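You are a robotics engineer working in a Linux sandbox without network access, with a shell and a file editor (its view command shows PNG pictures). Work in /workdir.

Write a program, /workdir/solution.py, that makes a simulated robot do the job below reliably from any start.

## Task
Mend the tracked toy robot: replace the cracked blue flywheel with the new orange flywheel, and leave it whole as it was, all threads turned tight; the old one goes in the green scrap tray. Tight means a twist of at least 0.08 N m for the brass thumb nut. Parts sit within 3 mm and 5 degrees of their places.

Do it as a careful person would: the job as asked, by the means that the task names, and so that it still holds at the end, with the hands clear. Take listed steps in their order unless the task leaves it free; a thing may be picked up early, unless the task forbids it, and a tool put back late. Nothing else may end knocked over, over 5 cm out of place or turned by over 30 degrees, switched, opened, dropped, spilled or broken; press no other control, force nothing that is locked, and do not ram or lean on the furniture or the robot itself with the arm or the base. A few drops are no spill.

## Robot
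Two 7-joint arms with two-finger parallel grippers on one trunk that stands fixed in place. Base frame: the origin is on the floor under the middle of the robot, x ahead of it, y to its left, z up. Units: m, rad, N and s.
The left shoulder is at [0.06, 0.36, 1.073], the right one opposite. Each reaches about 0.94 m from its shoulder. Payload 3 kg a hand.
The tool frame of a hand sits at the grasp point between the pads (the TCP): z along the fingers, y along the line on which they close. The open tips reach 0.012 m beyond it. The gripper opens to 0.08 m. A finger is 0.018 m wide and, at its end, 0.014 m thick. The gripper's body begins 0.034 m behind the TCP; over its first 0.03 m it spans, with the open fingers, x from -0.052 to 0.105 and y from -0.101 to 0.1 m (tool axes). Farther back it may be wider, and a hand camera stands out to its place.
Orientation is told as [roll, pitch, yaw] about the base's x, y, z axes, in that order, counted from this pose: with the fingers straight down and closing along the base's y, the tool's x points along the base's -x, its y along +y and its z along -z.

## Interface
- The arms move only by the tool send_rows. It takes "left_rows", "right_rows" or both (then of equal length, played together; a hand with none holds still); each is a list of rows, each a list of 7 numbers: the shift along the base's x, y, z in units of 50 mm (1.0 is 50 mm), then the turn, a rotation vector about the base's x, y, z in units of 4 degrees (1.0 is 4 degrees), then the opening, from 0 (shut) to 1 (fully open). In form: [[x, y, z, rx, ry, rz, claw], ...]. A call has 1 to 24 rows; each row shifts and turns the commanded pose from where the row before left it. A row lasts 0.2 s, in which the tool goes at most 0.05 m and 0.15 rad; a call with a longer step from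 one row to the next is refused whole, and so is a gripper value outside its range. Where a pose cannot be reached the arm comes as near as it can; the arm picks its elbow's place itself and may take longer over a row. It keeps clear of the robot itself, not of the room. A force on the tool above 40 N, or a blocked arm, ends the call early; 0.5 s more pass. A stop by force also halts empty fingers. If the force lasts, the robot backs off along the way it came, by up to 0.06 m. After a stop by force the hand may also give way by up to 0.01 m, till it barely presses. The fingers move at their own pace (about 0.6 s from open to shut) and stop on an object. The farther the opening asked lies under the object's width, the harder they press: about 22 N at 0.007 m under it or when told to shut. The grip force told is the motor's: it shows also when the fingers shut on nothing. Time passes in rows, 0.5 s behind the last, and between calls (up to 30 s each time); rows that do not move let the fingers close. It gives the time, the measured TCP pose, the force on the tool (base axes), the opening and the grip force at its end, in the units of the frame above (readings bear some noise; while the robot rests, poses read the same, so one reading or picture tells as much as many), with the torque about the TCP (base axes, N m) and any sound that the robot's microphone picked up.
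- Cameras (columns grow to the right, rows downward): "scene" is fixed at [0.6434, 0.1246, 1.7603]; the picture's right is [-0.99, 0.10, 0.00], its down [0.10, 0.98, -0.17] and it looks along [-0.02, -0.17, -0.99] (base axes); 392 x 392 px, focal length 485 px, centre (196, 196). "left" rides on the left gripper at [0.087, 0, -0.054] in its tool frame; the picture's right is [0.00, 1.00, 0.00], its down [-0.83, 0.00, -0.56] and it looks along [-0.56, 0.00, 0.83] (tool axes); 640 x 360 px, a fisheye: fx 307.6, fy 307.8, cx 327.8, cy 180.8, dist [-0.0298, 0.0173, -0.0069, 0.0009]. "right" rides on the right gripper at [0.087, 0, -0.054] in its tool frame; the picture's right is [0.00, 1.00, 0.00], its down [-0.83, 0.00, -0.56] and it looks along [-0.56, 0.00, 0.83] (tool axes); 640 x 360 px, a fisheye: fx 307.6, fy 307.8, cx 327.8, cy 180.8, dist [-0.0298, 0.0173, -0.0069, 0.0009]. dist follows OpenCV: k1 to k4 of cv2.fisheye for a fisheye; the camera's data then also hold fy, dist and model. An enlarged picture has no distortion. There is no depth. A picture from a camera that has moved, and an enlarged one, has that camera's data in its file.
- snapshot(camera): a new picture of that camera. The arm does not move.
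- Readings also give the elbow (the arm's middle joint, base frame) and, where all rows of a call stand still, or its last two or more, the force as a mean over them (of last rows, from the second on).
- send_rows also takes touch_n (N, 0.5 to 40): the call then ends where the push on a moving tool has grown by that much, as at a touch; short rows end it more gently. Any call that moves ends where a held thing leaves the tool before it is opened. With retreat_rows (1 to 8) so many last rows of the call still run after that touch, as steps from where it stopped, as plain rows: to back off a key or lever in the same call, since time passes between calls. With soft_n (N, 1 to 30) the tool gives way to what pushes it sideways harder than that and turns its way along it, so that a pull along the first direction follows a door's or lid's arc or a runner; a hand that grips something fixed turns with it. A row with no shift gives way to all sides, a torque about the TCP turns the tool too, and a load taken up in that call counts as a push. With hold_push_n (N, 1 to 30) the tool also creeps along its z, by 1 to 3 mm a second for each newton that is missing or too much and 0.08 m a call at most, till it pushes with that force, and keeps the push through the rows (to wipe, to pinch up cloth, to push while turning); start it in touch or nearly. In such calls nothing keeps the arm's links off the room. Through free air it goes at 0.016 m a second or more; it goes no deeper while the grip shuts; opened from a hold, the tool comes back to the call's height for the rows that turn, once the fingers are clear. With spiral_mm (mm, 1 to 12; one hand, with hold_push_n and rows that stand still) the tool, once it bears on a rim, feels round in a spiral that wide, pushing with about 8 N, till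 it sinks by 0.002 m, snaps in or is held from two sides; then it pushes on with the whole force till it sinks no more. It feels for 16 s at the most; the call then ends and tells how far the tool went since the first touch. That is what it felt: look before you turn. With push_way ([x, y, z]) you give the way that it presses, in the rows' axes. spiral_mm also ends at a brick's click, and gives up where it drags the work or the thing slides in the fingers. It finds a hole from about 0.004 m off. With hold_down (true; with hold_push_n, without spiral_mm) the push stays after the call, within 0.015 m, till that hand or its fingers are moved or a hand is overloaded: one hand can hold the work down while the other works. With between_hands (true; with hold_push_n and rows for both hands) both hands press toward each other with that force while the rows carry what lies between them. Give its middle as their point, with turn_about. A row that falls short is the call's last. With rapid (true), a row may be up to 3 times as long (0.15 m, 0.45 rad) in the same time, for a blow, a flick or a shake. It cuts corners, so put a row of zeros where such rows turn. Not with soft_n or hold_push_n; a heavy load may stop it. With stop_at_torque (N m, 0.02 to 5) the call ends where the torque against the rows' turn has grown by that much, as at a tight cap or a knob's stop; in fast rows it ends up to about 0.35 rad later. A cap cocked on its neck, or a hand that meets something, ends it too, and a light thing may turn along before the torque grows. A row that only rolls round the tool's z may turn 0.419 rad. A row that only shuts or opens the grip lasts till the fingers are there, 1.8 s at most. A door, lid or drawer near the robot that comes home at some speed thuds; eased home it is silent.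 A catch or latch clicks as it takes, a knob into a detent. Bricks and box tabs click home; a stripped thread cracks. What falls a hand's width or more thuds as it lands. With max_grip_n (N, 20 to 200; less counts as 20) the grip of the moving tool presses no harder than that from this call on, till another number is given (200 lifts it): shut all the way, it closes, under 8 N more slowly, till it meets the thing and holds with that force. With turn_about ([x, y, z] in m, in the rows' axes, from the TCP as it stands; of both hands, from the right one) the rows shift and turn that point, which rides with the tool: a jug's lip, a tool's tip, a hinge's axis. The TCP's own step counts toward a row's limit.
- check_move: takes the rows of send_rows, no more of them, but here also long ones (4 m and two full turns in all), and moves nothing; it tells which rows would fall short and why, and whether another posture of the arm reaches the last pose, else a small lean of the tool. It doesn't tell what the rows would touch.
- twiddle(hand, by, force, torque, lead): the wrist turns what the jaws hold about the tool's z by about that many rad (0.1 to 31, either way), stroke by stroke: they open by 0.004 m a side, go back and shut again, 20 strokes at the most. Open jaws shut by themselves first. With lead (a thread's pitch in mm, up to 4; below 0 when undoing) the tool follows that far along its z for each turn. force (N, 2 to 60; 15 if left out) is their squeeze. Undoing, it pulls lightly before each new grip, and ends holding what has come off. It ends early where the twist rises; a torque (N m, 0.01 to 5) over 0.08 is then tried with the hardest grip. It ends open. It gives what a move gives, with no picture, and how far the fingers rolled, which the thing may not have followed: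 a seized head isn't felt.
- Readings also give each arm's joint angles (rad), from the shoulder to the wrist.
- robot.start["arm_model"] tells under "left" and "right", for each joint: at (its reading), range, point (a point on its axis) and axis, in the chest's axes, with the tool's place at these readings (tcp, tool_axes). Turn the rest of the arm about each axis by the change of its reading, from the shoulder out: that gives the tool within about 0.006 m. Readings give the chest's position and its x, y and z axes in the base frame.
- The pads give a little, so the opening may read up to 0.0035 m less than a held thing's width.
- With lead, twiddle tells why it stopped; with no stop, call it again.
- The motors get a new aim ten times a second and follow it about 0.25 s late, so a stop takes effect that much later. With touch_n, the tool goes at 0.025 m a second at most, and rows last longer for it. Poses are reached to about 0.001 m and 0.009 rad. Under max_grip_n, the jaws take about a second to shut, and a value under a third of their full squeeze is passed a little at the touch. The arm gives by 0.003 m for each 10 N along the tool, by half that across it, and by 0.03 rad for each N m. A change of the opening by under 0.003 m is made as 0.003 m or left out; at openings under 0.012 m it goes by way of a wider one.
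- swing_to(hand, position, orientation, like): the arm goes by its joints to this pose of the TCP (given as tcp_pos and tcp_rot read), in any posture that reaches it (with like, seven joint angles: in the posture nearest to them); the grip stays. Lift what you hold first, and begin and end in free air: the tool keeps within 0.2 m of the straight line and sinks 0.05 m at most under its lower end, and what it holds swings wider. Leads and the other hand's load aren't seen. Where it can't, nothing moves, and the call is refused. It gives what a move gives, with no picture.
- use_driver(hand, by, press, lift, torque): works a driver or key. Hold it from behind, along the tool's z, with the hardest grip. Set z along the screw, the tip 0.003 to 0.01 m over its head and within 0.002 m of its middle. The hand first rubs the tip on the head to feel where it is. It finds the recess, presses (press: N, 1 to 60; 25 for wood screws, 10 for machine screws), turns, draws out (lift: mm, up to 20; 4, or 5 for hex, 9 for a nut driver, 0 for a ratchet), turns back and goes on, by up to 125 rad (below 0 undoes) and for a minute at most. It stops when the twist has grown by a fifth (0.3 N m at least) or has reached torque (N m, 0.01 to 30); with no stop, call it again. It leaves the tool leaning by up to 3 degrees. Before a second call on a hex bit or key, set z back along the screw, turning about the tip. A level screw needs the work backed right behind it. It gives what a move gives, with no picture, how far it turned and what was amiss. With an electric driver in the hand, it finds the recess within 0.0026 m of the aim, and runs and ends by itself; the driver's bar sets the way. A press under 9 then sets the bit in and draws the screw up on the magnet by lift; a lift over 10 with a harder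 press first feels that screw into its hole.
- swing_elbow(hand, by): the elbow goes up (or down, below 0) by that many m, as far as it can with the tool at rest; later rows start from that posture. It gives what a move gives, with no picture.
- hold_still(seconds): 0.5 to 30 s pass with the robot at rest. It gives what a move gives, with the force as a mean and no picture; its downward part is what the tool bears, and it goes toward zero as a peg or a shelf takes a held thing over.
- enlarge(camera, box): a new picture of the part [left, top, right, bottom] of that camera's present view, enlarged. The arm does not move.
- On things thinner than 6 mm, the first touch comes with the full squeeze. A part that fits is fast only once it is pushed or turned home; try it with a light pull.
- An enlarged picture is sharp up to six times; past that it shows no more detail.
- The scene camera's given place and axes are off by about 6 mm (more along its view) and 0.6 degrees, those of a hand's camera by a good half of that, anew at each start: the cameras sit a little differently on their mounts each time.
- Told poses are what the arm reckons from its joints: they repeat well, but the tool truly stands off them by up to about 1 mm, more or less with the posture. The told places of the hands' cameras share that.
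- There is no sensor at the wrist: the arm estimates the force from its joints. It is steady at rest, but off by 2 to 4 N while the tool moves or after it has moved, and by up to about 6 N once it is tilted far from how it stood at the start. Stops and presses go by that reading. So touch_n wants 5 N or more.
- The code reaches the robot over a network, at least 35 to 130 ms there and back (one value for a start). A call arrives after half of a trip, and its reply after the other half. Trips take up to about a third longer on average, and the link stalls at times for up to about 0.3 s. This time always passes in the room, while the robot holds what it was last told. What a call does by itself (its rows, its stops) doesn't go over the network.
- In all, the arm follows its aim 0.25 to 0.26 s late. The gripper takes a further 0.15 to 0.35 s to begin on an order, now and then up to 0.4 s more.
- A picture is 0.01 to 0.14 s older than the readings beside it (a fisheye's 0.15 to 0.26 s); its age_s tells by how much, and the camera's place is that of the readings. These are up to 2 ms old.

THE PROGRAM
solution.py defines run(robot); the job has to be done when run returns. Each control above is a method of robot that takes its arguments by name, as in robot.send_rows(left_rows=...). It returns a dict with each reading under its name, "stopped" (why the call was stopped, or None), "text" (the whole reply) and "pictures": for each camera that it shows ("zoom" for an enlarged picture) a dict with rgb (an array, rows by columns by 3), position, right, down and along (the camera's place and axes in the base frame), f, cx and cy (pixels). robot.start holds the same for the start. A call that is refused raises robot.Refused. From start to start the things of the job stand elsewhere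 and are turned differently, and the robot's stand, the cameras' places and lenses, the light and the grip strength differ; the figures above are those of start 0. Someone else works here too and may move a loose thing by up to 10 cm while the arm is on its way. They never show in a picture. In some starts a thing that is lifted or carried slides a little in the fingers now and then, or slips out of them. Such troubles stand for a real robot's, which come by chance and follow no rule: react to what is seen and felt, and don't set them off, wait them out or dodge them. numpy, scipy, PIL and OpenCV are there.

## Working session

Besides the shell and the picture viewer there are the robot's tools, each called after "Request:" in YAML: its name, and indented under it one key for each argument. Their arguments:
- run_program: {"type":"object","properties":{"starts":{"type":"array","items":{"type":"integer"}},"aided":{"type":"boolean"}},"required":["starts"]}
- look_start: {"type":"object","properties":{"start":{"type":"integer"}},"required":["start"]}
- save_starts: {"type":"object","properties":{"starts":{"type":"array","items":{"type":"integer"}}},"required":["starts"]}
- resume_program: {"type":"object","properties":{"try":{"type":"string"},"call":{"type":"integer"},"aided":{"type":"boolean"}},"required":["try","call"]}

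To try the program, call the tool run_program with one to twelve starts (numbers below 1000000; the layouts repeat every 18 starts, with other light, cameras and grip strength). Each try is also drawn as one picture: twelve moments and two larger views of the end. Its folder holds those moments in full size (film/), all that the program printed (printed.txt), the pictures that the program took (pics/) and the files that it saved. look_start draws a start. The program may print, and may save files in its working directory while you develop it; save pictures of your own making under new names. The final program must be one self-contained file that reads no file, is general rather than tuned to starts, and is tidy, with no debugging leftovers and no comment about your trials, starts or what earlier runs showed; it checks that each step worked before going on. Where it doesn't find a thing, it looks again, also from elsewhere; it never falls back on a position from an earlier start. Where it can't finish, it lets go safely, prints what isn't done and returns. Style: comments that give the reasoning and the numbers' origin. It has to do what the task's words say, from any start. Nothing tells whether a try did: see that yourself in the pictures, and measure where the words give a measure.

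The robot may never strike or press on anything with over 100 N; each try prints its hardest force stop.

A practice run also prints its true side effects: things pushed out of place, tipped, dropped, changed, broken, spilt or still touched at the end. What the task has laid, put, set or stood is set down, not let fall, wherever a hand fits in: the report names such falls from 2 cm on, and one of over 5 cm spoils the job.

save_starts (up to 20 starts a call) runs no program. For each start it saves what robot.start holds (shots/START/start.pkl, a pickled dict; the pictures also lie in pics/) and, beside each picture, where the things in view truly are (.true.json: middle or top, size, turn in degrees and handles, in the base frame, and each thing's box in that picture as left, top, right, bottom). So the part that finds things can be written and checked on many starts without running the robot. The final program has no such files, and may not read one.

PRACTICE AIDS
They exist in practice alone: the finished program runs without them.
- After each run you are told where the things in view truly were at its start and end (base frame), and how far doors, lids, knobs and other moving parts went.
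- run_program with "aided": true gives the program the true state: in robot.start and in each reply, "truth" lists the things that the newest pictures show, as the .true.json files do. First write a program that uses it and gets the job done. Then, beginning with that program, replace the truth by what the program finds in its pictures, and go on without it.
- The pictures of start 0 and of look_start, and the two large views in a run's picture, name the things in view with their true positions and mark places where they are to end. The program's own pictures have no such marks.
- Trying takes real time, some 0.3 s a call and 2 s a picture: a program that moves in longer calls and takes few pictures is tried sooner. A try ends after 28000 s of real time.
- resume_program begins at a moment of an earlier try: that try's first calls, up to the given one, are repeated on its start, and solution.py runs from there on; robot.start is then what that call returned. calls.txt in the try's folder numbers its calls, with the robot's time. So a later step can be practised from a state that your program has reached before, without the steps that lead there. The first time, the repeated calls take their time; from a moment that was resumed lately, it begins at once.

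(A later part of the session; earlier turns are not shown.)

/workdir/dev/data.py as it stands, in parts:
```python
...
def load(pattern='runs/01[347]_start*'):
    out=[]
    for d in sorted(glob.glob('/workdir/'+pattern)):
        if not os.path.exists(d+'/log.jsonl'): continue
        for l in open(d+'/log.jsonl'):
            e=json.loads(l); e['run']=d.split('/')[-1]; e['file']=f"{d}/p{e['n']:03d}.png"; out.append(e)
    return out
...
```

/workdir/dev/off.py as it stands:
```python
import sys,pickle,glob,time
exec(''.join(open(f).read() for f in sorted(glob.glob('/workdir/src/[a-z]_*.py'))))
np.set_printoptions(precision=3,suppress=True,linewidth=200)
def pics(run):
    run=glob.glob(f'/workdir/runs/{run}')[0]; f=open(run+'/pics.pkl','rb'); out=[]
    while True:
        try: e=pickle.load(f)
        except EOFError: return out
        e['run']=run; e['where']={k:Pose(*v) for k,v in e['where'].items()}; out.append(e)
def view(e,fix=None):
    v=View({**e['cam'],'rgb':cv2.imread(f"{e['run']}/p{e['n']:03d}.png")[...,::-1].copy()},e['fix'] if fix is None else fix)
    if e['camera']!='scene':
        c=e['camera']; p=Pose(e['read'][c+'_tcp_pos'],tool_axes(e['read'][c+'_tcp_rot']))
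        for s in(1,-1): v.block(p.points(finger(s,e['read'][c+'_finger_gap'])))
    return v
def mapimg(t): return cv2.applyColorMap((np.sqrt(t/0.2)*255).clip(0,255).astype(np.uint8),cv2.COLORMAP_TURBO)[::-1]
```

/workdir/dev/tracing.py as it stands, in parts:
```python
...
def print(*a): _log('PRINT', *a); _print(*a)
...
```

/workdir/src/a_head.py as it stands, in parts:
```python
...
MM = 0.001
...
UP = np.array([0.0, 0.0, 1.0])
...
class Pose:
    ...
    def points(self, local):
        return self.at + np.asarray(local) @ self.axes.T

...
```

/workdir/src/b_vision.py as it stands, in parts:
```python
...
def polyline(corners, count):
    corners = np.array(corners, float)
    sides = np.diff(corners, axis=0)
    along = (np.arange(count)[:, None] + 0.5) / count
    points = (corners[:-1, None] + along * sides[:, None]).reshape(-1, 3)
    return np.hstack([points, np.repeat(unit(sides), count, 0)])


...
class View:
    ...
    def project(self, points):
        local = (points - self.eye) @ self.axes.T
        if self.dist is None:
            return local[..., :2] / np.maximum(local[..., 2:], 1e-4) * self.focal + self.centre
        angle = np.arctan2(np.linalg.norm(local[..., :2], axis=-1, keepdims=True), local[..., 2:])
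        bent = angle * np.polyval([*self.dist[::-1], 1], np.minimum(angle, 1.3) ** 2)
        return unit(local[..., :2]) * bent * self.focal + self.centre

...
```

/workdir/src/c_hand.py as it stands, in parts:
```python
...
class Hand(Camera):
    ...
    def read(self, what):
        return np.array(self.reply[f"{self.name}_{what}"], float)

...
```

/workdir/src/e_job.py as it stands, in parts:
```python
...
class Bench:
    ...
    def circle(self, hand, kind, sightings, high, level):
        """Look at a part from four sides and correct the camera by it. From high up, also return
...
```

```bash
cd /workdir; ls -t dev | head -30; cat dev/x.py; ls runs | tail -30; ls runs/036_start1052 | grep -v '^p[0-9]'; grep -n STATE runs/036_start1052/trace.txt
```

```text
t.png
x.py
resume.sh
tracing.py
col.pkl
col.py
ed.py
m5.py
lug.py
xbase2.py
firm.sh
m3.py
m4.py
m2.py
m1.py
off.py
build.sh
e6.py
e5.py
e4.py
e3.py
e2.py
e1.py
ev.py
t6.py
vis.py
t5.py
t4.py
fixes.pkl
t3.py
def _run(robot):
    j = _load(robot, '/workdir/runs/034_start38/state110.pkl')
    
    undone = j.mend(); j.let_go(); print('undone', undone)
029_start25
029_start26
029_start27
029_start28
029_start29
029_start30
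030_start30
031_start24
032_start30
033_start24
034_start31
034_start32
034_start33
034_start34
034_start35
034_start36
034_start37
034_start38
034_start39
035_start38
036_start1052
036_start2053
036_start3054
036_start34
036_start4055
036_start5056
036_start6057
036_start7058
036_start8059
036_start9060
calls.txt
film
film.png
map.png
pics
pics.pkl
printed.txt
solution.py
state107.pkl
state145.pkl
state157.pkl
state181.pkl
state203.pkl
state287.pkl
state296.pkl
state303.pkl
state36.pkl
trace.txt
41:  57.9 STATE 36
99: 180.6 STATE 107
135: 239.6 STATE 145
161: 253.1 STATE 157
180: 284.6 STATE 181
198: 310.9 STATE 203
284: 433.0 STATE 287
296: 441.9 STATE 296
316: 446.8 STATE 303
```

```bash
cd /workdir; grep -l "_drop" dev/*; cat dev/xbase.py 2>/dev/null; grep -c "Trying" runs/036*/printed.txt; grep -h "Trying" runs/03[46]*/printed.txt runs/029*/printed.txt | sort | uniq -c
```

```text
import json
import numpy as np, cv2
from scipy.spatial.transform import Rotation
DOWN=np.diag([-1.,1.,-1.]); UP=np.array([0,0,1.])
NAMES={'nut':'brass thumb nut','blue':'cracked blue flywheel','orange':'orange flywheel','tray':'green scrap tray','toy':'tracked toy robot','cup':'trophy cup'}
def tool_axes(rpy): return Rotation.from_euler('xyz',rpy).as_matrix()@DOWN
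def wrap(a,period=2*np.pi): return (a+period/2)%period-period/2
def heading(a): return np.array([np.cos(a),np.sin(a),0.])
class Again(Exception): pass
class Hand:
    def __init__(s,job,name):
        s.job=job; s.robot=job.robot; s.name=name; s.side=1 if name=='left' else -1
        s.shoulder=np.array([0.06,0.36*s.side,1.073])
        s.pos=s.get('tcp_pos'); s.rpy=s.get('tcp_rot'); s.gap=0.08; s.parked=False
        s.cam={'f':308,'cx':328,'cy':181}
        s.calibrated=False
    def get(s,k): return np.array(s.job.r[s.name+'_'+k],float)
    def resync(s):
        s.pos=s.get('tcp_pos'); m=s.get('tcp_rot'); m[2]=s.rpy[2]+wrap(m[2]-s.rpy[2]); s.rpy=m
    def move(s,pos=None,rpy=None,step=0.04,astep=None,still=0,**k):
        pos=s.pos if pos is None else np.array(pos,float); rpy=s.rpy if rpy is None else np.array(rpy,float)
        d=np.linalg.norm(pos-s.pos)
        if astep is None: astep=0.4 if d<1e-9 and np.allclose(rpy[:2],0) and np.allclose(s.rpy[:2],0) else 0.14
        n=int(max(1,np.ceil(d/step),np.ceil(np.abs(rpy-s.rpy).sum()/astep)))
        P=np.linspace(s.pos,pos,n+1); Q=np.linspace(s.rpy,rpy,n+1)
        P=np.vstack([P]+[P[-1:]]*still); Q=np.vstack([Q]+[Q[-1:]]*still); n+=still
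        rows=[[*((P[i+1]-P[i])/0.05),*(np.degrees(Rotation.from_matrix(tool_axes(Q[i+1])@tool_axes(Q[i]).T).as_rotvec())/4),s.gap/0.08] for i in range(n)]
        for i in range(0,n,24):
            r=s.job.r=s.robot.send_rows(**{s.name+'_rows':np.array(rows[i:i+24]).tolist()},**k)
            s.job.note(s)
            j=min(n,i+24); mid=(Q[i]+Q[j])/2
            s.pos,s.rpy=P[j],Q[j]
            if r['stopped'] or np.linalg.norm(s.get('tcp_pos')-s.pos)>0.012:
                print('STOP',s.name,r['stopped'],s.pos,s.get('tcp_pos'),[l for l in r['text'].split('\n')[15:]])
                s.rpy=mid; s.resync(); return False
        if d>0.025 and s.pos[2]>0.89: s.pos=s.pos+0.4*(s.get('tcp_pos')-s.pos)
        return True
    def settle(s,p):
        s.move(p,step=0.01,still=1)
        for k in range(4):
            e=p-s.get('tcp_pos'); e[2]=0
            if np.linalg.norm(e)<0.0004: break
            s.move(s.pos+e,still=1)
        return k,np.round(e,4)
    def grip(s,gap,**k):
        s.gap=gap; s.move(**k); return float(s.get('finger_gap'))
    def bearing(s,p): return np.arctan2(p[1]-s.shoulder[1],p[0]-s.shoulder[0])
    def yaws(s,p):
        b=s.bearing(p); return (b-3.45,b+1.75) if s.side>0 else (b-1.75,b+3.45)
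    def spare(s,p,rpy):
        z=tool_axes(rpy)[:,2]; d=p-0.207*z-s.shoulder; a=d@z
        return 0.7194-np.hypot(a,np.linalg.norm(d-a*z)-0.088)
def hand_points(gap):
    f=[(x,s*(gap/2+y),z) for s in(1,-1) for x in(-.009,0,.009) for y,z in((0,.012),(.014,.012),(.014,-.005),(.024,-.022))]
    b=[(x,y,-.034) for x in(-.028,0,.028) for y in np.linspace(-.101,.101,15)]
    b+=[(-.052,y,-.045) for y in(-.05,-.025,0,.025,.05)]+[(x,y,-.036) for x in(.06,.08,.105) for y in(-.015,.015)]
    return np.array(f+b)
class Job:
    def __init__(s,robot):
        s.robot=robot; s.r=robot.start; s.known={}; s.log=open('log.jsonl','w'); s.npic=0
        s.hands=[Hand(s,'left'),Hand(s,'right')]; s.T=0.8; s.note(None)
    def note(s,h,r=None):
        r=r or s.r
        for t in r.get('truth',[]):
            for k,n in NAMES.items():
                if t['name']==n and 'centre' in t:
                    old=s.known.get(k)
                    s.known[k]=t
        if h is not None:
            extra=[l for l in r['text'].split('\n') if not l.startswith(('left_','right_','chest','time_s','left joints','right joints'))]
            if extra: print(r['time_s'],'EXTRA',extra)
    def at(s,k): return np.array(s.known[k]['centre'])
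    def yaw(s,k): return np.radians(s.known[k]['yaw'])
    def shot(s,h,tag,centre=None,half=0.04):
        if h=='scene':
            r=s.robot.snapshot(camera='scene'); p=r['pictures']['scene']
        elif centre is None:
            r=s.robot.snapshot(camera=h.name); p=r['pictures'][h.name]
        else:
            R=tool_axes(h.get('tcp_rot')); q=R.T@(centre-h.get('tcp_pos'))-[0.087,0,-0.054]
            v=np.array([[0,1,0],[-.827,0,-.562],[-.562,0,.827]])@q; c=h.cam
            th=np.arctan2(np.hypot(*v[:2]),v[2]); uv=c['f']*th*v[:2]/np.hypot(*v[:2])+[c['cx'],c['cy']]
            w=min(179,max(54,c['f']*half/np.linalg.norm(v))); uv=np.clip(uv,w,[640-w,360-w])
            r=s.robot.enlarge(camera=h.name,box=[int(uv[0]-w),int(uv[1]-w),int(uv[0]+w),int(uv[1]+w)]); p=r['pictures']['zoom']
        s.note(None,r); s.npic+=1
        cv2.imwrite(f'p{s.npic:03d}.png',p['rgb'][...,::-1])
        e={'n':s.npic,'tag':tag,'cam':{k:(v.tolist() if hasattr(v,'tolist') else v) for k,v in p.items() if k!='rgb'},'truth':s.known}
        if h!='scene': e.update(hand=h.name,tcp=h.get('tcp_pos').tolist(),rot=h.get('tcp_rot').tolist(),gap=float(h.get('finger_gap')))
        s.log.write(json.dumps(e)+'\n'); s.log.flush()
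    def say(s,tag,h,*ks):
        print(f"{s.r['time_s']:.0f} {tag} {h.name} p={h.get('tcp_pos').tolist()} r={h.get('tcp_rot').tolist()} Fz={h.get('force')[2]} gap={h.get('finger_gap')} gf={h.get('grasp_force')} |",' | '.join(f"{k} {s.known[k]['centre']} {s.known[k]['yaw']} {s.known[k]['tilt']}" for k in ks))
    def stud(s):
        p=s.at('toy')*[1,1,0]-0.0045*heading(s.yaw('toy'))+[0,0,s.T+0.067]
        for k in('blue','orange'):
            if np.linalg.norm(s.at(k)-p+0.016*UP)<0.003: p[:2]=s.at(k)[:2]
        return p
    def obstacles(s,skip=()):
        o=[]; T=s.T; st=s.stud()
        o+=[(*(st+d*heading(s.yaw('toy')))[:2],0.04,T+0.038) for d in(-0.025,0,0.035)]
        if 'stud' not in skip: o.append((*st[:2],0.03,T+0.07))
        c,a=s.at('tray'),s.yaw('tray')
        o+=[(*(c+0.0485*heading(a+k*np.pi/2)+u*heading(a+k*np.pi/2+np.pi/2))[:2],0.003,T+0.026) for k in range(4) for u in np.linspace(-.045,.045,16)]
        if 'cup' in s.known: o.append((*s.at('cup')[:2],0.05,T+0.105))
        for k,r,hh in(('nut',.013,.007),('blue',.03,.005),('orange',.03,.005)):
            if k not in skip and s.at(k)[2]<T+0.03: o.append((*s.at(k)[:2],r,s.at(k)[2]+hh))
        return np.array(o)
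    def clearance(s,p,rpy,gap,obs):
        P=p+hand_points(gap)@tool_axes(rpy).T
        d=np.maximum(np.linalg.norm(P[:,None,:2]-obs[None,:,:2],axis=2)-obs[:,2],P[:,None,2]-obs[:,3]).min()
        return min(d,P[24:,2].min()-s.T+0.005)
    def park(s,h):
        if h.parked: return
        h.move([*h.pos[:2],max(h.pos[2],0.97)])
        h.move([0.40,0.42*h.side,1.10],[0,0,0]); h.parked=True
    def travel(s,h,p,rpy,z=0.90):
        for o in s.hands:
            if o is not h: s.park(o)
        h.parked=False
        if h.pos[2]<z: h.move([*h.pos[:2],z],step=0.02)
        if not h.move([*p[:2],max(p[2],z)],rpy): raise Again('travel')
        if p[2]<z: h.move(p,step=0.02)
    def grip_pose(s,kind,centre,yaw,pitch):
        rpy=np.array([0,pitch,yaw]); z=tool_axes(rpy)[:,2]
        depth=(0.010 if kind=='nut' else 0.0095)-0.009*abs(np.tan(pitch))*(0 if kind=='nut' else 1)
        return centre-(depth if kind=='nut' else depth-0.0005)*z*1.0+(0 if kind=='nut' else 0.0)*UP,rpy
    def rate(s,h,kind,centre,yaw,pitch,gap,obs):
        lo,hi=h.yaws(centre)
        if not lo<=yaw<=hi: return -1e9
        p,rpy=s.grip_pose(kind,centre,yaw,pitch)
        sp=min(h.spare(p,rpy),h.spare(np.array([*p[:2],0.93]),rpy))
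        if sp<0.004: return -1e9
        c=s.clearance(p,rpy,gap,obs)
        if c<0.002: return -1e9
        return min(c,0.025)*40+min(sp,0.04)*10-abs(pitch)*2-0.02*abs(yaw-(lo+hi)/2)
    def plan(s,kind,goals,goal_yaw=None,skip=()):
        c=s.at(kind); obs=s.obstacles((kind,)+(('stud',) if c[2]>s.T+0.04 else ())); obs2=s.obstacles((kind,)+skip); w=0.024 if kind=='nut' else 0.048
        best=(-1e8,); Y=np.radians(np.arange(-270,271,10.))
        for h in s.hands:
            for pitch in ((0,) if goal_yaw is not None or 'stud' in skip else (0,.2,.35,.5)):
                pick=np.array([s.rate(h,kind,c,y,pitch,w+0.014,obs) if kind=='nut' or abs(wrap(y-s.yaw(kind),np.pi))<0.75 else -1e9 for y in Y])
                if pick.max()<-1e8: continue
                for g,cost in goals:
                    if goal_yaw is None:
                        pl=np.array([s.rate(h,kind,g,y,pitch,w+0.008,obs2) for y in Y])
                        S=pick[:,None]+pl[None]-0.05*np.abs(Y[:,None]-Y[None])-cost; i,j=np.unravel_index(S.argmax(),S.shape)
                        if S[i,j]>best[0]: best=(S[i,j],h,pitch,Y[i],Y[j],g)
                    else:
                        for i in np.nonzero(pick>-1e8)[0]:
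                            for k in range(-3,4):
                                y=Y[i]+wrap(goal_yaw-s.yaw(kind),np.pi)+k*np.pi
                                v=pick[i]+s.rate(h,kind,g,y,pitch,w+0.008,obs2)-0.05*abs(y-Y[i])
                                if v>best[0]: best=(v,h,pitch,Y[i],y,g)
        return best if len(best)>1 else None
    def spots(s,kind,near):
        pts=np.array([s.at(k)[:2] for k in('toy','tray','orange')]); obs=s.obstacles((kind,)); out=[]
        r=0.013 if kind=='nut' else 0.03
        for x in np.arange(pts[:,0].min()-0.01,pts[:,0].max()+0.04,0.02):
            for y in np.arange(pts[:,1].min(),pts[:,1].max()+0.1,0.02):
                c=(np.linalg.norm(obs[:,:2]-[x,y],axis=1)-obs[:,2]).min()-r
                if np.linalg.norm(s.at('tray')[:2]-[x,y])<0.08 or c<0.03: continue
                reach=max(np.linalg.norm(h.shoulder[:2]-[x,y]) for h in near)
                if reach>0.79: continue
                out.append((np.array([x,y,s.T+(0.007 if kind=='nut' else 0.005)]),3*np.linalg.norm(s.stud()[:2]-[x,y])-10*min(c,0.05)))
        return sorted(out,key=lambda a:a[1])[:6]
    def calibrate(s,h,kind):
        if h.calibrated: return
        h.calibrated=True; c=s.at(kind); lo,hi=h.yaws(c); b=h.bearing(c)
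        for yaw,pitch,up in((lo+.3,0,.06),(lo+.3+1.5,0,.06),(lo+.3+3.1,0,.06),(lo+.3+4.6,0,.06),(b-h.side*np.pi,.5,.06),(b,-.45,.07),(b,0,.15)):
            rpy=np.array([0,pitch,yaw]); p=c-up*tool_axes(rpy)[:,2]; p[2]=max(p[2],0.9)
            while h.spare(p,rpy)<0.006: p=p-0.005*heading(b)
            s.travel(h,p,rpy); h.move(still=1); s.shot(h,'cal_'+kind,s.at(kind),0.045)
    def pick(s,h,kind,yaw,pitch):
        w=0.024 if kind=='nut' else 0.048
        s.calibrate(h,'blue' if kind=='nut' and s.at('nut')[2]>s.T+0.05 else kind)
        c=s.at(kind); p,rpy=s.grip_pose(kind,c,yaw,pitch)
        h.gap=w+0.014
        s.travel(h,p+0.045*UP,rpy); s.shot(h,'wide_'+kind); s.shot(h,'hover_'+kind,c,0.045 if kind!='nut' else 0.03)
        if np.linalg.norm(s.at(kind)-c)>0.004: s.say('MOVED',h,kind); raise Again('moved')
        ok=h.move(p,step=0.005,touch_n=8); s.shot(h,'at_'+kind,c,0.04 if kind!='nut' else 0.022)
        if not ok or np.linalg.norm(s.at(kind)-c)>0.004: s.say('MOVED late',h,kind); h.move(h.pos+0.05*UP); raise Again('moved late')
        g=h.grip(0); s.say('gripped',h,kind,'toy')
        return p,rpy
    def check(s,h,kind,tag):
        s.shot(h,tag+'_'+kind,h.get('tcp_pos')+0.006*tool_axes(h.rpy)[:,2],0.04 if kind!='nut' else 0.022); s.say(tag,h,kind,'toy')
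        if h.get('finger_gap')<0.015:
            s.robot.hold_still(seconds=2); s.shot(h,'lost_'+kind); s.park(h); s.shot('scene','lost_'+kind); s.say('LOST',h,kind,'toy'); raise Again('lost')
    def lay(s,kind,goals,tray=False):
        pl=s.plan(kind,goals); print('plan',kind,pl and (round(pl[0],2),pl[1].name,*np.round(pl[2:5],2),pl[5]))
        if pl is None: raise Again('no plan')
        _,h,pitch,y0,y1,g=pl
        s.pick(h,kind,y0,pitch); h.move(h.pos+0.03*UP,step=0.006); s.check(h,kind,'lifted')
        p,rpy=s.grip_pose(kind,g,y1,pitch)
        s.travel(h,np.array([*p[:2],0.90]),rpy); s.shot(h,'wide_lay_'+kind); s.check(h,kind,'carried')
        if tray:
            g2=np.array([*s.at('tray')[:2],g[2]])
            if np.linalg.norm(g2-g)>0.004: s.say('TRAY MOVED',h,'tray'); p,rpy=s.grip_pose(kind,g2,y1,pitch); s.travel(h,np.array([*p[:2],0.90]),rpy)
        h.move(p+0.012*UP,step=0.015); h.move(p-0.003*UP,step=0.003,touch_n=8); s.say('laid',h,kind)
        h.move(h.pos+0.002*UP); h.grip((0.024 if kind=='nut' else 0.048)+0.008); h.move(h.pos+0.05*UP,step=0.015); s.shot(h,'after_'+kind,g,0.07); s.say('left',h,kind,'toy')
    def mount(s,kind):
        seat=s.stud()+[0,0,-0.016 if kind=='orange' else 0.002]
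        pl=s.plan(kind,[(seat,0)],s.yaw('toy') if kind=='orange' else None,('stud',)); print('plan',kind,pl and (round(pl[0],2),pl[1].name,*np.round(pl[2:5],2),pl[5]))
        if pl is None:
            s.lay(kind,s.spots(kind,[max(s.hands,key=lambda h:h.spare(seat,[0,0,0]))])); raise Again('relayed')
        _,h,pitch,y0,y1,g=pl
        s.pick(h,kind,y0,pitch); h.move(h.pos+0.03*UP,step=0.006); s.check(h,kind,'lifted')
        p,rpy=s.grip_pose(kind,g,y1,pitch); half=0.005 if kind=='orange' else 0.007
        for k in range(6):
            st=s.stud(); s.travel(h,st+[0,0,0.058 if kind=='orange' else 0.034],rpy); s.shot(h,'stud_'+kind,st-0.012*UP,0.03); s.check(h,kind,'carried')
            if k==0: s.shot(h,'wide_stud_'+kind)
            st=s.stud(); off=s.at(kind)-h.get('tcp_pos')
            top=st+half*UP-off
            print('settle',h.settle(top+0.003*UP)); h.move(h.pos-0.007*UP,step=0.002); s.say('try',h,kind,'toy')
            if h.get('tcp_pos')[2]<top[2]-0.002: break
            ok=h.move(still=2,hold_push_n=8,spiral_mm=3); h.resync(); s.say('spiral',h,kind,'toy')
            if h.get('tcp_pos')[2]<top[2]-0.002: break
            h.move(top+0.01*UP)
        else: raise SystemExit
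        if kind=='orange':
            h.move([*h.pos[:2],top[2]-0.023],step=0.004,touch_n=8); s.say('seated',h,kind,'toy'); h.move(h.pos+0.002*UP)
        h.grip((0.024 if kind=='nut' else 0.048)+0.01); h.move(h.pos+0.045*UP,step=0.015); s.shot(h,'mounted_'+kind,st-0.012*UP,0.07); s.say('mounted',h,kind,'toy')
    def screw(s,way):
        st=s.stud(); h=max(s.hands,key=lambda h:h.spare(st,[0,0,0])); s.calibrate(h,'blue')
        lo,hi=h.yaws(st); mid=(lo+hi)/2; y0,y1=mid+way*0.75*np.pi,mid-way*0.75*np.pi
        h.gap=0.036
        c=s.at('nut'); s.travel(h,c+0.05*UP,[0,0,y0]); s.shot(h,'wide_screw'); s.shot(h,'hover_screw',c-0.008*UP,0.045)
        if np.linalg.norm(s.at('nut')-c)>0.004: s.say('MOVED',h,'nut'); raise Again('moved')
        for k in range(9):
            c=s.at('nut'); h.move(c+0.010*UP,step=0.006)
            if k%3==0: s.shot(h,'stroke',c-0.008*UP,0.04)
            if np.linalg.norm(s.at('nut')-c)>0.004: s.say('MOVED',h,'nut'); h.move(h.pos+0.05*UP); raise Again('moved')
            h.grip(0); d=0.006 if (k==0 and way<0) or (k>=7 and way>0) else 0.003
            h.move(h.pos-d*UP)
            if way>0 and k==8:
                M=[]
                for i in range(20): h.move(rpy=h.rpy-[0,0,0.1],still=1); M.append(float(h.get('moment')[2]))
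                print('twist',M,np.mean(M[8:]))
            else: h.move(rpy=[0,0,y1])
            if k in(0,8): s.say('stroke',h,'nut','toy','blue' if way<0 else 'orange')
            h.move(h.pos+(d-way*0.0007)*UP); h.grip(0.036); h.move(rpy=[0,0,y0])
        h.move(h.pos+0.045*UP,step=0.015); s.shot(h,'done_screw',s.at('nut')-0.008*UP,0.07)
    def do(s):
        for h in s.hands: s.park(h)
        s.shot('scene','survey')
        for h in s.hands: s.shot(h,'survey')
        steps=[lambda:s.screw(-1),
               lambda:s.lay('nut',s.spots('nut',[max(s.hands,key=lambda h:h.spare(s.stud(),[0,0,0]))])),
               lambda:s.lay('blue',[(np.array([*s.at('tray')[:2],s.T+0.009]),0)],True),
               lambda:s.mount('orange'),lambda:s.mount('nut'),lambda:s.screw(1)]
        for step in steps:
            for k in range(4):
                try: step(); break
                except Again as e: print('AGAIN',e)
            else: print('GIVE UP'); break
        for h in s.hands: s.park(h)
        s.shot('scene','end')
runs/036_start1052/printed.txt:1
runs/036_start2053/printed.txt:0
runs/036_start3054/printed.txt:1
runs/036_start34/printed.txt:0
runs/036_start4055/printed.txt:0
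runs/036_start5056/printed.txt:0
runs/036_start6057/printed.txt:0
runs/036_start7058/printed.txt:2
runs/036_start8059/printed.txt:0
runs/036_start9060/printed.txt:2
      8 Trying to lay the old wheel in the tray: the blue flywheel is not where it was.
      2 Trying to lay the old wheel in the tray: the tray stands otherwise than was planned for.
      5 Trying to lay the thumb nut level again: the thumb nut lies otherwise than was planned for.
      1 Trying to put on the new wheel: the orange flywheel could not be seen from enough sides.
      4 Trying to put on the new wheel: the orange flywheel is not where it was.
      2 Trying to put the nut back on: the left hand was stopped on its way.
      1 Trying to take off the nut: the left hand was stopped on its way.
      3 Trying to take off the nut: the nut is not free of the thread yet.
      3 Trying to take off the nut: the nut is not on the wheel as it was.
      1 Trying to take off the nut: the thumb nut could not be lifted.
      1 Trying to take off the nut: the toy's heading cannot be made out.
      1 Trying to tighten the nut: the hand was stopped while it turned the nut.
```

```bash
cd /workdir; grep -A1 STATE runs/036_start1052/trace.txt | grep -v '^--'; grep -A1 STATE runs/036_start2053/trace.txt | grep -v '^--';  cat runs/036_start1052/printed.txt; ls runs | grep -E '^02[5-8]|^03[0-3]'; for r in 026 027 028; do tail -n 25 runs/${r}_start*/solution.py | head -60; done
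```

```text
  57.9 STATE 36
  57.9 remove_nut
 180.6 STATE 107
 180.6 scrap_old
 239.6 STATE 145
 239.6 mount new 3.1431
 253.1 STATE 157
 253.1 mount new 3.1431
 284.6 STATE 181
 284.6 mount nut
 310.9 STATE 203
 310.9 tighten
 433.0 STATE 287
 433.0 straighten_toy
 441.9 STATE 296
 441.9 lug_error -> -0.0392
 446.8 STATE 303
 446.8 lug_error -> -0.0219
  57.8 STATE 36
  57.8 remove_nut
 177.1 STATE 107
 177.1 scrap_old
 201.1 STATE 124
 201.1 mount new 3.1500
 230.1 STATE 148
 230.1 mount nut
 255.5 STATE 170
 255.5 tighten
 354.5 STATE 229
 354.5 lug_error -> -0.0156
 359.0 STATE 236
 359.0 lug_error -> -0.0176
Trying to put on the new wheel: the orange flywheel is not where it was.
The toy robot is mended.
025_start1
026_start1
027_start1
028_start1
030_start30
031_start24
032_start30
033_start24
    name = {'nut': 'brass thumb nut', 'new': 'orange flywheel', 'old': 'cracked blue flywheel'}[kind]
    t = [t for t in j.robot.snapshot(camera='scene').get('truth', []) if t['name'] == name and 'centre' in t]
    return t and (t[0]['centre'], t[0]['tilt'])
def _until(j, done, most=8):
    for _ in range(most):
        if not j.unsure and done(): return True
        name, step = ('again', j.look_again) if j.unsure else j.next_step()
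        try: j.unsure = False; step()
        except (Retry, j.robot.Refused) as r:
            print(f'Trying to {name}: {r}.'); j.unsure = isinstance(r, Lost); j.back_off()
def _report(j, kind, label):
    w = j.where[kind]; _print(label, kind, 'truth', _truth(j, kind), 'seen', np.round(w.points(-HEIGHT[kind] / 2 * UP), 3), round(np.degrees(w.tilt)), flush=True)
def _run(robot):
    global grip_on
    j = _load(robot, '/workdir/runs/025_start1/state107.pkl')
    spots = j.spots('nut'); h = j.take('nut', spots)
    g = grip_on
    grip_on = lambda d, p=0.0: g(-2.5 * MM, p)      # take the upright nut from its collar's side
    j.turn_over(h); grip_on = g
    _print('carrier', j.carrier().name, 'was', h.name, flush=True)
    j.fallen.add('nut')
    try: j.lay(j.carrier(), spots)
    except Retry as r: _print('lay', r); j.back_off(); j.look_again()
    _report(j, 'nut', 'FLIPPED'); _dump(j)
    _print('righted', _until(j, lambda: j.on_table('nut') and not j.where['nut'].tumbled), _truth(j, 'nut')); _dump(j)
    name = {'nut': 'brass thumb nut', 'new': 'orange flywheel', 'old': 'cracked blue flywheel'}[kind]
    t = [t for t in j.robot.snapshot(camera='scene').get('truth', []) if t['name'] == name and 'centre' in t]
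    return t and (t[0]['centre'], t[0]['tilt'])
def _until(j, done, most=8):
    for _ in range(most):
        if not j.unsure and done(): return True
        name, step = ('again', j.look_again) if j.unsure else j.next_step()
        try: j.unsure = False; step()
        except (Retry, j.robot.Refused) as r:
            print(f'Trying to {name}: {r}.'); j.unsure = isinstance(r, Lost); j.back_off()
def _report(j, kind, label):
    w = j.where[kind]; _print(label, kind, 'truth', _truth(j, kind), 'seen', np.round(w.points(-HEIGHT[kind] / 2 * UP), 3), round(np.degrees(w.tilt)), flush=True)
def _run(robot):
    global grip_on
    j = _load(robot, '/workdir/runs/025_start1/state107.pkl')
    spots = j.spots('nut'); h = j.take('nut', spots)
    g = grip_on
    grip_on = lambda d, p=0.0: g(-2.5 * MM, p)      # take the upright nut from its collar's side
    j.turn_over(h); grip_on = g
    _print('carrier', j.carrier().name, 'was', h.name, flush=True)
    j.fallen.add('nut')
    try: j.lay(j.carrier(), spots)
    except Retry as r: _print('lay', r); j.back_off(); j.look_again()
    _report(j, 'nut', 'FLIPPED'); _dump(j)
    _print('righted', _until(j, lambda: j.on_table('nut') and not j.where['nut'].tumbled), _truth(j, 'nut')); _dump(j)
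    t = [t for t in j.robot.snapshot(camera='scene').get('truth', []) if t['name'] == name and 'centre' in t]
    return t and (t[0]['centre'], t[0]['tilt'])
def _until(j, done, most=8):
    for _ in range(most):
        if not j.unsure and done(): return True
        name, step = ('again', j.look_again) if j.unsure else j.next_step()
        try: j.unsure = False; step()
        except (Retry, j.robot.Refused) as r:
            print(f'Trying to {name}: {r}.'); j.unsure = isinstance(r, Lost); j.back_off()
def _report(j, kind, label):
    w = j.where[kind]; _print(label, kind, 'truth', _truth(j, kind), 'seen', np.round(w.points(-HEIGHT[kind] / 2 * UP), 3), round(np.degrees(w.tilt)), flush=True)
def _drop(j, kind, height, pitch=None, at=None, roll=0):
    spots = j.spots(kind); h = j.take(kind, spots); place, yaw = j.choose_place(h, spots)
    p, a = levelling(h.held, (place.top if at is None else at) + height * UP, yaw)
    if pitch: a = a + [0, pitch, 0]
    j.travel(h, p, a, or_higher=True); h.move(gap=0.07); j.back_off(); j.look_again(); j.unsure = False
    _report(j, kind, f'DROP {height} {pitch}'); _dump(j)
def _right(j, kind):
    _print('righted', _until(j, lambda: j.on_table(kind) and not j.where[kind].tumbled, 5), _truth(j, kind), flush=True); _dump(j)
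def _run(robot):
    j = _load(robot, '/workdir/runs/027_start1/state30.pkl')
    j.note('nut', j.where['nut'])
    _right(j, 'nut')
    for height, pitch in ((0.03, 1.0), (0.04, 1.3)):
        _drop(j, 'nut', height, pitch); _right(j, 'nut')
```

```bash
cd /workdir; sed -n 99,161p runs/036_start2053/trace.txt | cut -c1-170; cat dev/tile.py
```

```text
 177.1 STATE 107
 177.1 scrap_old
 177.1   take old [Place([0.69, -0.129, 0.814])]
 177.1     choose_grip old [Place([0.69, -0.129, 0.814])] -> Grip(left lean 0.00 yaw -0.95 w 0.048)
 177.1     close_on old Grip(left lean 0.00 yaw -0.95 w 0.048)
 181.4       fit pic40 wheel <[0.6128, 0.0192, 0.8565] yaw 97.4 tilt 0.0 s 0.82> off [-0.4, -0.8, -0.2]
 184.8       fit pic41 wheel <[0.6126, 0.0196, 0.8566] yaw 98.2 tilt 0.1 s 0.75> off [-0.1, 0.4, 0.1]
 188.9     fit pic42 wheel <[0.6125, 0.02, 0.8848] yaw 96.8 tilt 0.0 s 0.84> off [0.2, -0.1, -0.2]
 188.9     -> left
 188.9   choose_place left [Place([0.69, -0.129, 0.814])] -> [Place([0.69, -0.129, 0.814]) -0.8310]
 188.9   lay left [Place([0.69, -0.129, 0.814])]
 188.9     choose_place left [Place([0.69, -0.129, 0.815])] -> [Place([0.69, -0.129, 0.815]) -0.8310]
 192.8     fit_flat pic tray <[0.6899, -0.1301, 0.8005] yaw 3.3 tilt 0.0 s 1.00> off [0.3, -1.6, 0.1]
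 192.8     fit pic44 wheel <[0.6886, -0.1291, 0.8486] yaw 102.5 tilt 0.3 s 0.77> off [-0.5, -0.3, 0.4]
 198.6     STOP left stopped in row 9 (left hand): the force on the tool changed by as much as w goal [ 0.6901 -0.1288  0.8109  0.0014  0.0014 -0.831   0.    ] at [ 0.690
 198.6     lower_onto left [0.6896, -0.1285, 0.8149] -> True
 198.6     release left
 201.1     fit pic45 wheel <[0.6895, -0.128, 0.8142] yaw 102.3 tilt 0.1 s 0.88> off [-0.5, 1.5, -0.6]
 201.1 STATE 124
 201.1 mount new 3.1500
 201.1   take new [Place([0.612, 0.019, 0.857])]
 201.1     choose_grip new [Place([0.612, 0.019, 0.857])] -> Grip(left lean 0.00 yaw -1.41 w 0.048)
 201.1     close_on new Grip(left lean 0.00 yaw -1.41 w 0.048)
 204.8       fit pic46 wheel <[0.7081, 0.2183, 0.8104] yaw -85.4 tilt 0.0 s 0.94> off [-0.1, 0.7, -0.2]
 208.2       fit pic47 wheel <[0.7083, 0.2189, 0.8107] yaw -85.1 tilt 0.1 s 0.90> off [0.2, 0.6, 0.1]
 211.2     fit pic48 wheel <[0.7077, 0.2185, 0.819] yaw -85.2 tilt 0.1 s 0.91> off [-0.6, -0.4, -0.2]
 211.2     -> left
 211.2   choose_place left [Place([0.612, 0.019, 0.857])] -> [Place([0.612, 0.019, 0.857]) -1.3963]
 215.9   fit pic49 stud <[0.6127, 0.0189, 0.8674] yaw -0.0 tilt 0.1 s 0.91> off [0.4, 0.0, -0.2]
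 215.9   inspect_stud left -> [0.6127, 0.0189, 0.8674]
 215.9   fit pic50 wheel <[0.6134, 0.0202, 0.9221] yaw -85.3 tilt 0.2 s 0.90> off [0.5, 0.3, 0.0]
 215.9   fit_flat pic51 toy <[0.6127, 0.0189, 0.8675] yaw -82.0 tilt 0.0 s 0.77> off [0.0, -0.0, -0.1]
 223.5   fit pic52 wheel <[0.6123, 0.0194, 0.8736] yaw -81.0 tilt 0.3 s 0.82> off [-0.4, -0.3, -0.0]
 227.1   STOP left stopped in row 8 (left hand): the force on the tool changed by as much as w goal [ 0.6124  0.018   0.8531  0.0031 -0.0001 -1.3295  0.    ] at [0.6131 0
 227.1   lower_onto left [0.6127, 0.0189, 0.8566] -> True
 227.1   release left
 230.1   fit pic53 wheel <[0.6123, 0.0192, 0.8559] yaw -81.2 tilt 0.1 s 0.87> off [-0.7, 0.1, -0.5]
 230.1 STATE 148
 230.1 mount nut
 230.1   take nut [Place([0.612, 0.019, 0.871])]
 230.1     choose_grip nut [Place([0.612, 0.019, 0.871])] -> Grip(left lean 0.00 yaw -0.94 w 0.024)
 230.1     close_on nut Grip(left lean 0.00 yaw -0.94 w 0.024)
 233.1       fit pic54 nut <[0.7124, 0.001, 0.8144] yaw 96.1 tilt 0.1 s 0.93> off [0.3, -0.1, -0.5]
 236.6       fit pic55 nut <[0.7124, 0.0013, 0.8144] yaw 96.2 tilt 0.1 s 0.90> off [-0.0, 0.3, -0.3]
 239.2     fit pic56 nut <[0.7126, 0.0012, 0.8221] yaw 96.1 tilt 0.1 s 0.89> off [0.0, -0.3, -0.4]
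 239.2     -> left
 239.2   choose_place left [Place([0.612, 0.019, 0.871])] -> [Place([0.612, 0.019, 0.871]) -0.9402]
 244.6   fit pic57 wheel <[0.6123, 0.0189, 0.8565] yaw -81.1 tilt 0.2 s 0.89> off [-0.0, -0.2, 0.6]
 244.6   inspect_stud left -> [0.6122, 0.019, 0.8675]
 244.6   fit pic58 nut <[0.6116, 0.0189, 0.9035] yaw 96.1 tilt 0.1 s 0.94> off [0.0, 0.0, 0.3]
 251.2   fit pic59 nut <[0.6119, 0.0189, 0.8771] yaw 95.9 tilt 0.1 s 0.93> off [-0.0, 0.1, 0.1]
 253.0   STOP left stopped in row 5 (left hand): the force on the tool changed by as much as w goal [ 0.6119  0.0189  0.8688  0.0004  0.0015 -0.9402  0.    ] at [0.6118 0
 253.0   lower_onto left [0.6122, 0.019, 0.8766] -> True
 253.0   release left
 255.5   fit pic60 nut <[0.612, 0.0192, 0.8769] yaw 95.9 tilt 0.1 s 0.92> off [-0.1, 0.4, -0.1]
 255.5 STATE 170
 255.5 tighten
 257.9   over_nut -> [-3.8028 0.9472]
 257.9   fit pic61 nut <[0.612, 0.019, 0.8773] yaw 96.0 tilt 0.1 s 0.90> off [0.0, -0.2, 0.3]
 257.9   fit pic61 wheel <[0.612, 0.0187, 0.8568] yaw -81.3 tilt 0.1 s 0.90> off [-0.2, -0.3, 0.3]
 257.9   nut_rise -> 0.0061
 257.9   spin [-3.8028 0.9472] -2.2500
 284.2   fit pic62 nut <[0.6124, 0.0188, 0.8749] yaw 96.7 tilt 0.2 s 0.84> off [0.3, -0.2, -0.1]
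import sys,cv2,numpy as np
out=sys.argv[1]; cols=int(sys.argv[2]); W=int(sys.argv[3]); fs=sys.argv[4:]
ims=[]
for f in fs:
    im=cv2.imread(f); h,w=im.shape[:2]; s=W/w
    im=cv2.resize(im,None,fx=s,fy=s,interpolation=cv2.INTER_AREA if s<1 else cv2.INTER_CUBIC)
    cv2.putText(im,'/'.join(f.split('/')[-3::2]),(3,14),0,0.45,(0,255,255),1)
    ims.append(im)
H=max(i.shape[0] for i in ims)
ims=[np.pad(i,((0,H-i.shape[0]),(0,W-i.shape[1]),(0,0))) for i in ims]
while len(ims)%cols: ims.append(np.zeros_like(ims[0]))
cv2.imwrite(out,np.vstack([np.hstack(ims[i:i+cols]) for i in range(0,len(ims),cols)]))
```

```bash
cd /workdir; python3 dev/tile.py dev/t.png 2 640 runs/036_start2053/p051.png runs/036_start2053/p049.png runs/036_start2053/p003.png runs/036_start2053/p005.png; cat dev/m5.py | head -60
```

```text
exec(open('/workdir/dev/off.py').read())
ims=[]
for run in ('029_start22','029_start28','029_start29'):
    P=pics(run)
    for e in P:
        if e['camera']=='scene' and e['how']=='close' and 'toy' in e['where']:
            v=view(e); t=e['where'].get('tray') or P[-1]['where']['tray']
            if np.linalg.norm(v.project(t.at)-v.size/2)<40:
                g=v.green(); p=fit_flat(g,MODEL['tray'],t,12*MM,0.6); print(run,e['n'],p.at,p.share)
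                pts,_=MODEL['tray'].seen(p,v)
                for im in (v.rgb,g.rgb):
                    im=im.copy()
                    for q in v.project(pts): cv2.circle(im,tuple(int(round(x)) for x in q),1,(255,0,0),-1)
                    ims.append(cv2.resize(im,(420,420))[...,::-1])
                break
cv2.imwrite('dev/t.png',np.vstack([np.hstack(ims[0::2]),np.hstack(ims[1::2])]))
```

View /workdir/dev/t.png

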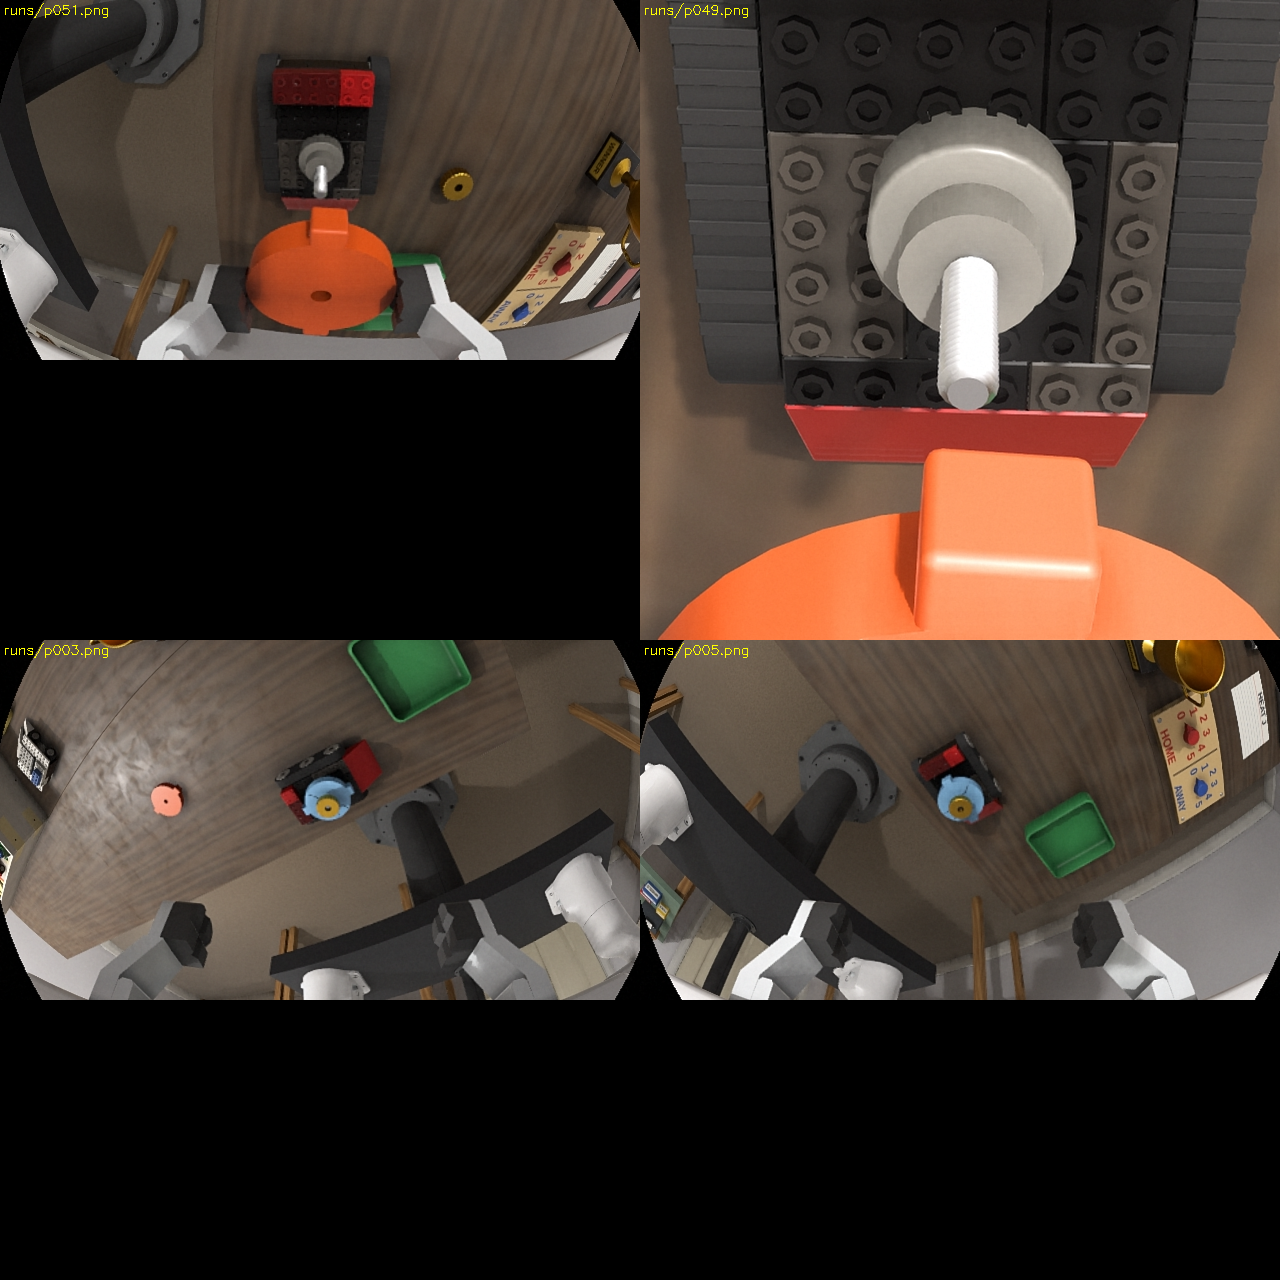

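```bash
cd /workdir; python3 - <<'E'
import json,glob
f=sorted(glob.glob('shots/0/**/*scene*.true.json',recursive=True))[0]
d=json.load(open(f))
for t in (d if isinstance(d,list) else d.get('things',d)): 
    if 'toy' in t['name'] or 'nut' in t['name']: print(t)
E
cat dev/off.py
```

```text
{'name': 'tracked toy robot', 'centre': [0.819, -0.135, 0.833], 'size': [0.115, 0.069, 0.067], 'yaw': -117.0, 'tilt': 0, 'foot_top_z': [0.8, 0.867], 'box': [68, 128, 119, 189]}
{'name': 'brass thumb nut', 'centre': [0.821, -0.131, 0.863], 'size': [0.024, 0.024, 0.014], 'yaw': -117.0, 'tilt': 0, 'foot_top_z': [0.856, 0.87], 'box': [82, 145, 96, 158]}
import sys,pickle,glob,time
exec(''.join(open(f).read() for f in sorted(glob.glob('/workdir/src/[a-z]_*.py'))))
np.set_printoptions(precision=3,suppress=True,linewidth=200)
def pics(run):
    run=glob.glob(f'/workdir/runs/{run}')[0]; f=open(run+'/pics.pkl','rb'); out=[]
    while True:
        try: e=pickle.load(f)
        except EOFError: return out
        e['run']=run; e['where']={k:Pose(*v) for k,v in e['where'].items()}; out.append(e)
def view(e,fix=None):
    v=View({**e['cam'],'rgb':cv2.imread(f"{e['run']}/p{e['n']:03d}.png")[...,::-1].copy()},e['fix'] if fix is None else fix)
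    if e['camera']!='scene':
        c=e['camera']; p=Pose(e['read'][c+'_tcp_pos'],tool_axes(e['read'][c+'_tcp_rot']))
        for s in(1,-1): v.block(p.points(finger(s,e['read'][c+'_finger_gap'])))
    return v
def mapimg(t): return cv2.applyColorMap((np.sqrt(t/0.2)*255).clip(0,255).astype(np.uint8),cv2.COLORMAP_TURBO)[::-1]
```

```bash
cd /workdir; cat > dev/m6.py <<'E'
exec(open('/workdir/dev/off.py').read())
P=pics('036_start2053'); toy=[e for e in P if e['n']==40][0]['where']['toy']; fix=[e for e in P if e['n']==40][0]['fix']
ims=[]
for e in P:
    if e['camera']=='left' and e['how']=='wide' and e['n'] in (3,5,7,9,51):
        v=view(e,fix); c=v.project(toy.at-0.04*UP); k=6; w=75
        M=np.array([[k,0,-k*(c[0]-w)],[0,k,-k*(c[1]-w)]],float)
        im=cv2.warpAffine((255*(v.rgb/255.)**0.55).astype(np.uint8),M,(2*w*k,2*w*k),flags=cv2.INTER_CUBIC)
        for s in(1,-1):
            for z,col in((-39,(0,255,0)),(-67,(255,255,0))):
                pts=polyline([(-53,s*34.5,z),(37,s*34.5,z)],19)[:,:3]
                for q in v.project(toy.points(pts*MM)): cv2.circle(im,tuple(int(round(x)) for x in M@[*q,1]),2,col,-1)
        ims.append(cv2.resize(im,(700,700))[...,::-1])
cv2.imwrite('dev/t.png',np.vstack([np.hstack(ims[:2]),np.hstack(ims[2:4])]))
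E
python3 dev/m6.py
```

```text
(no output)
```

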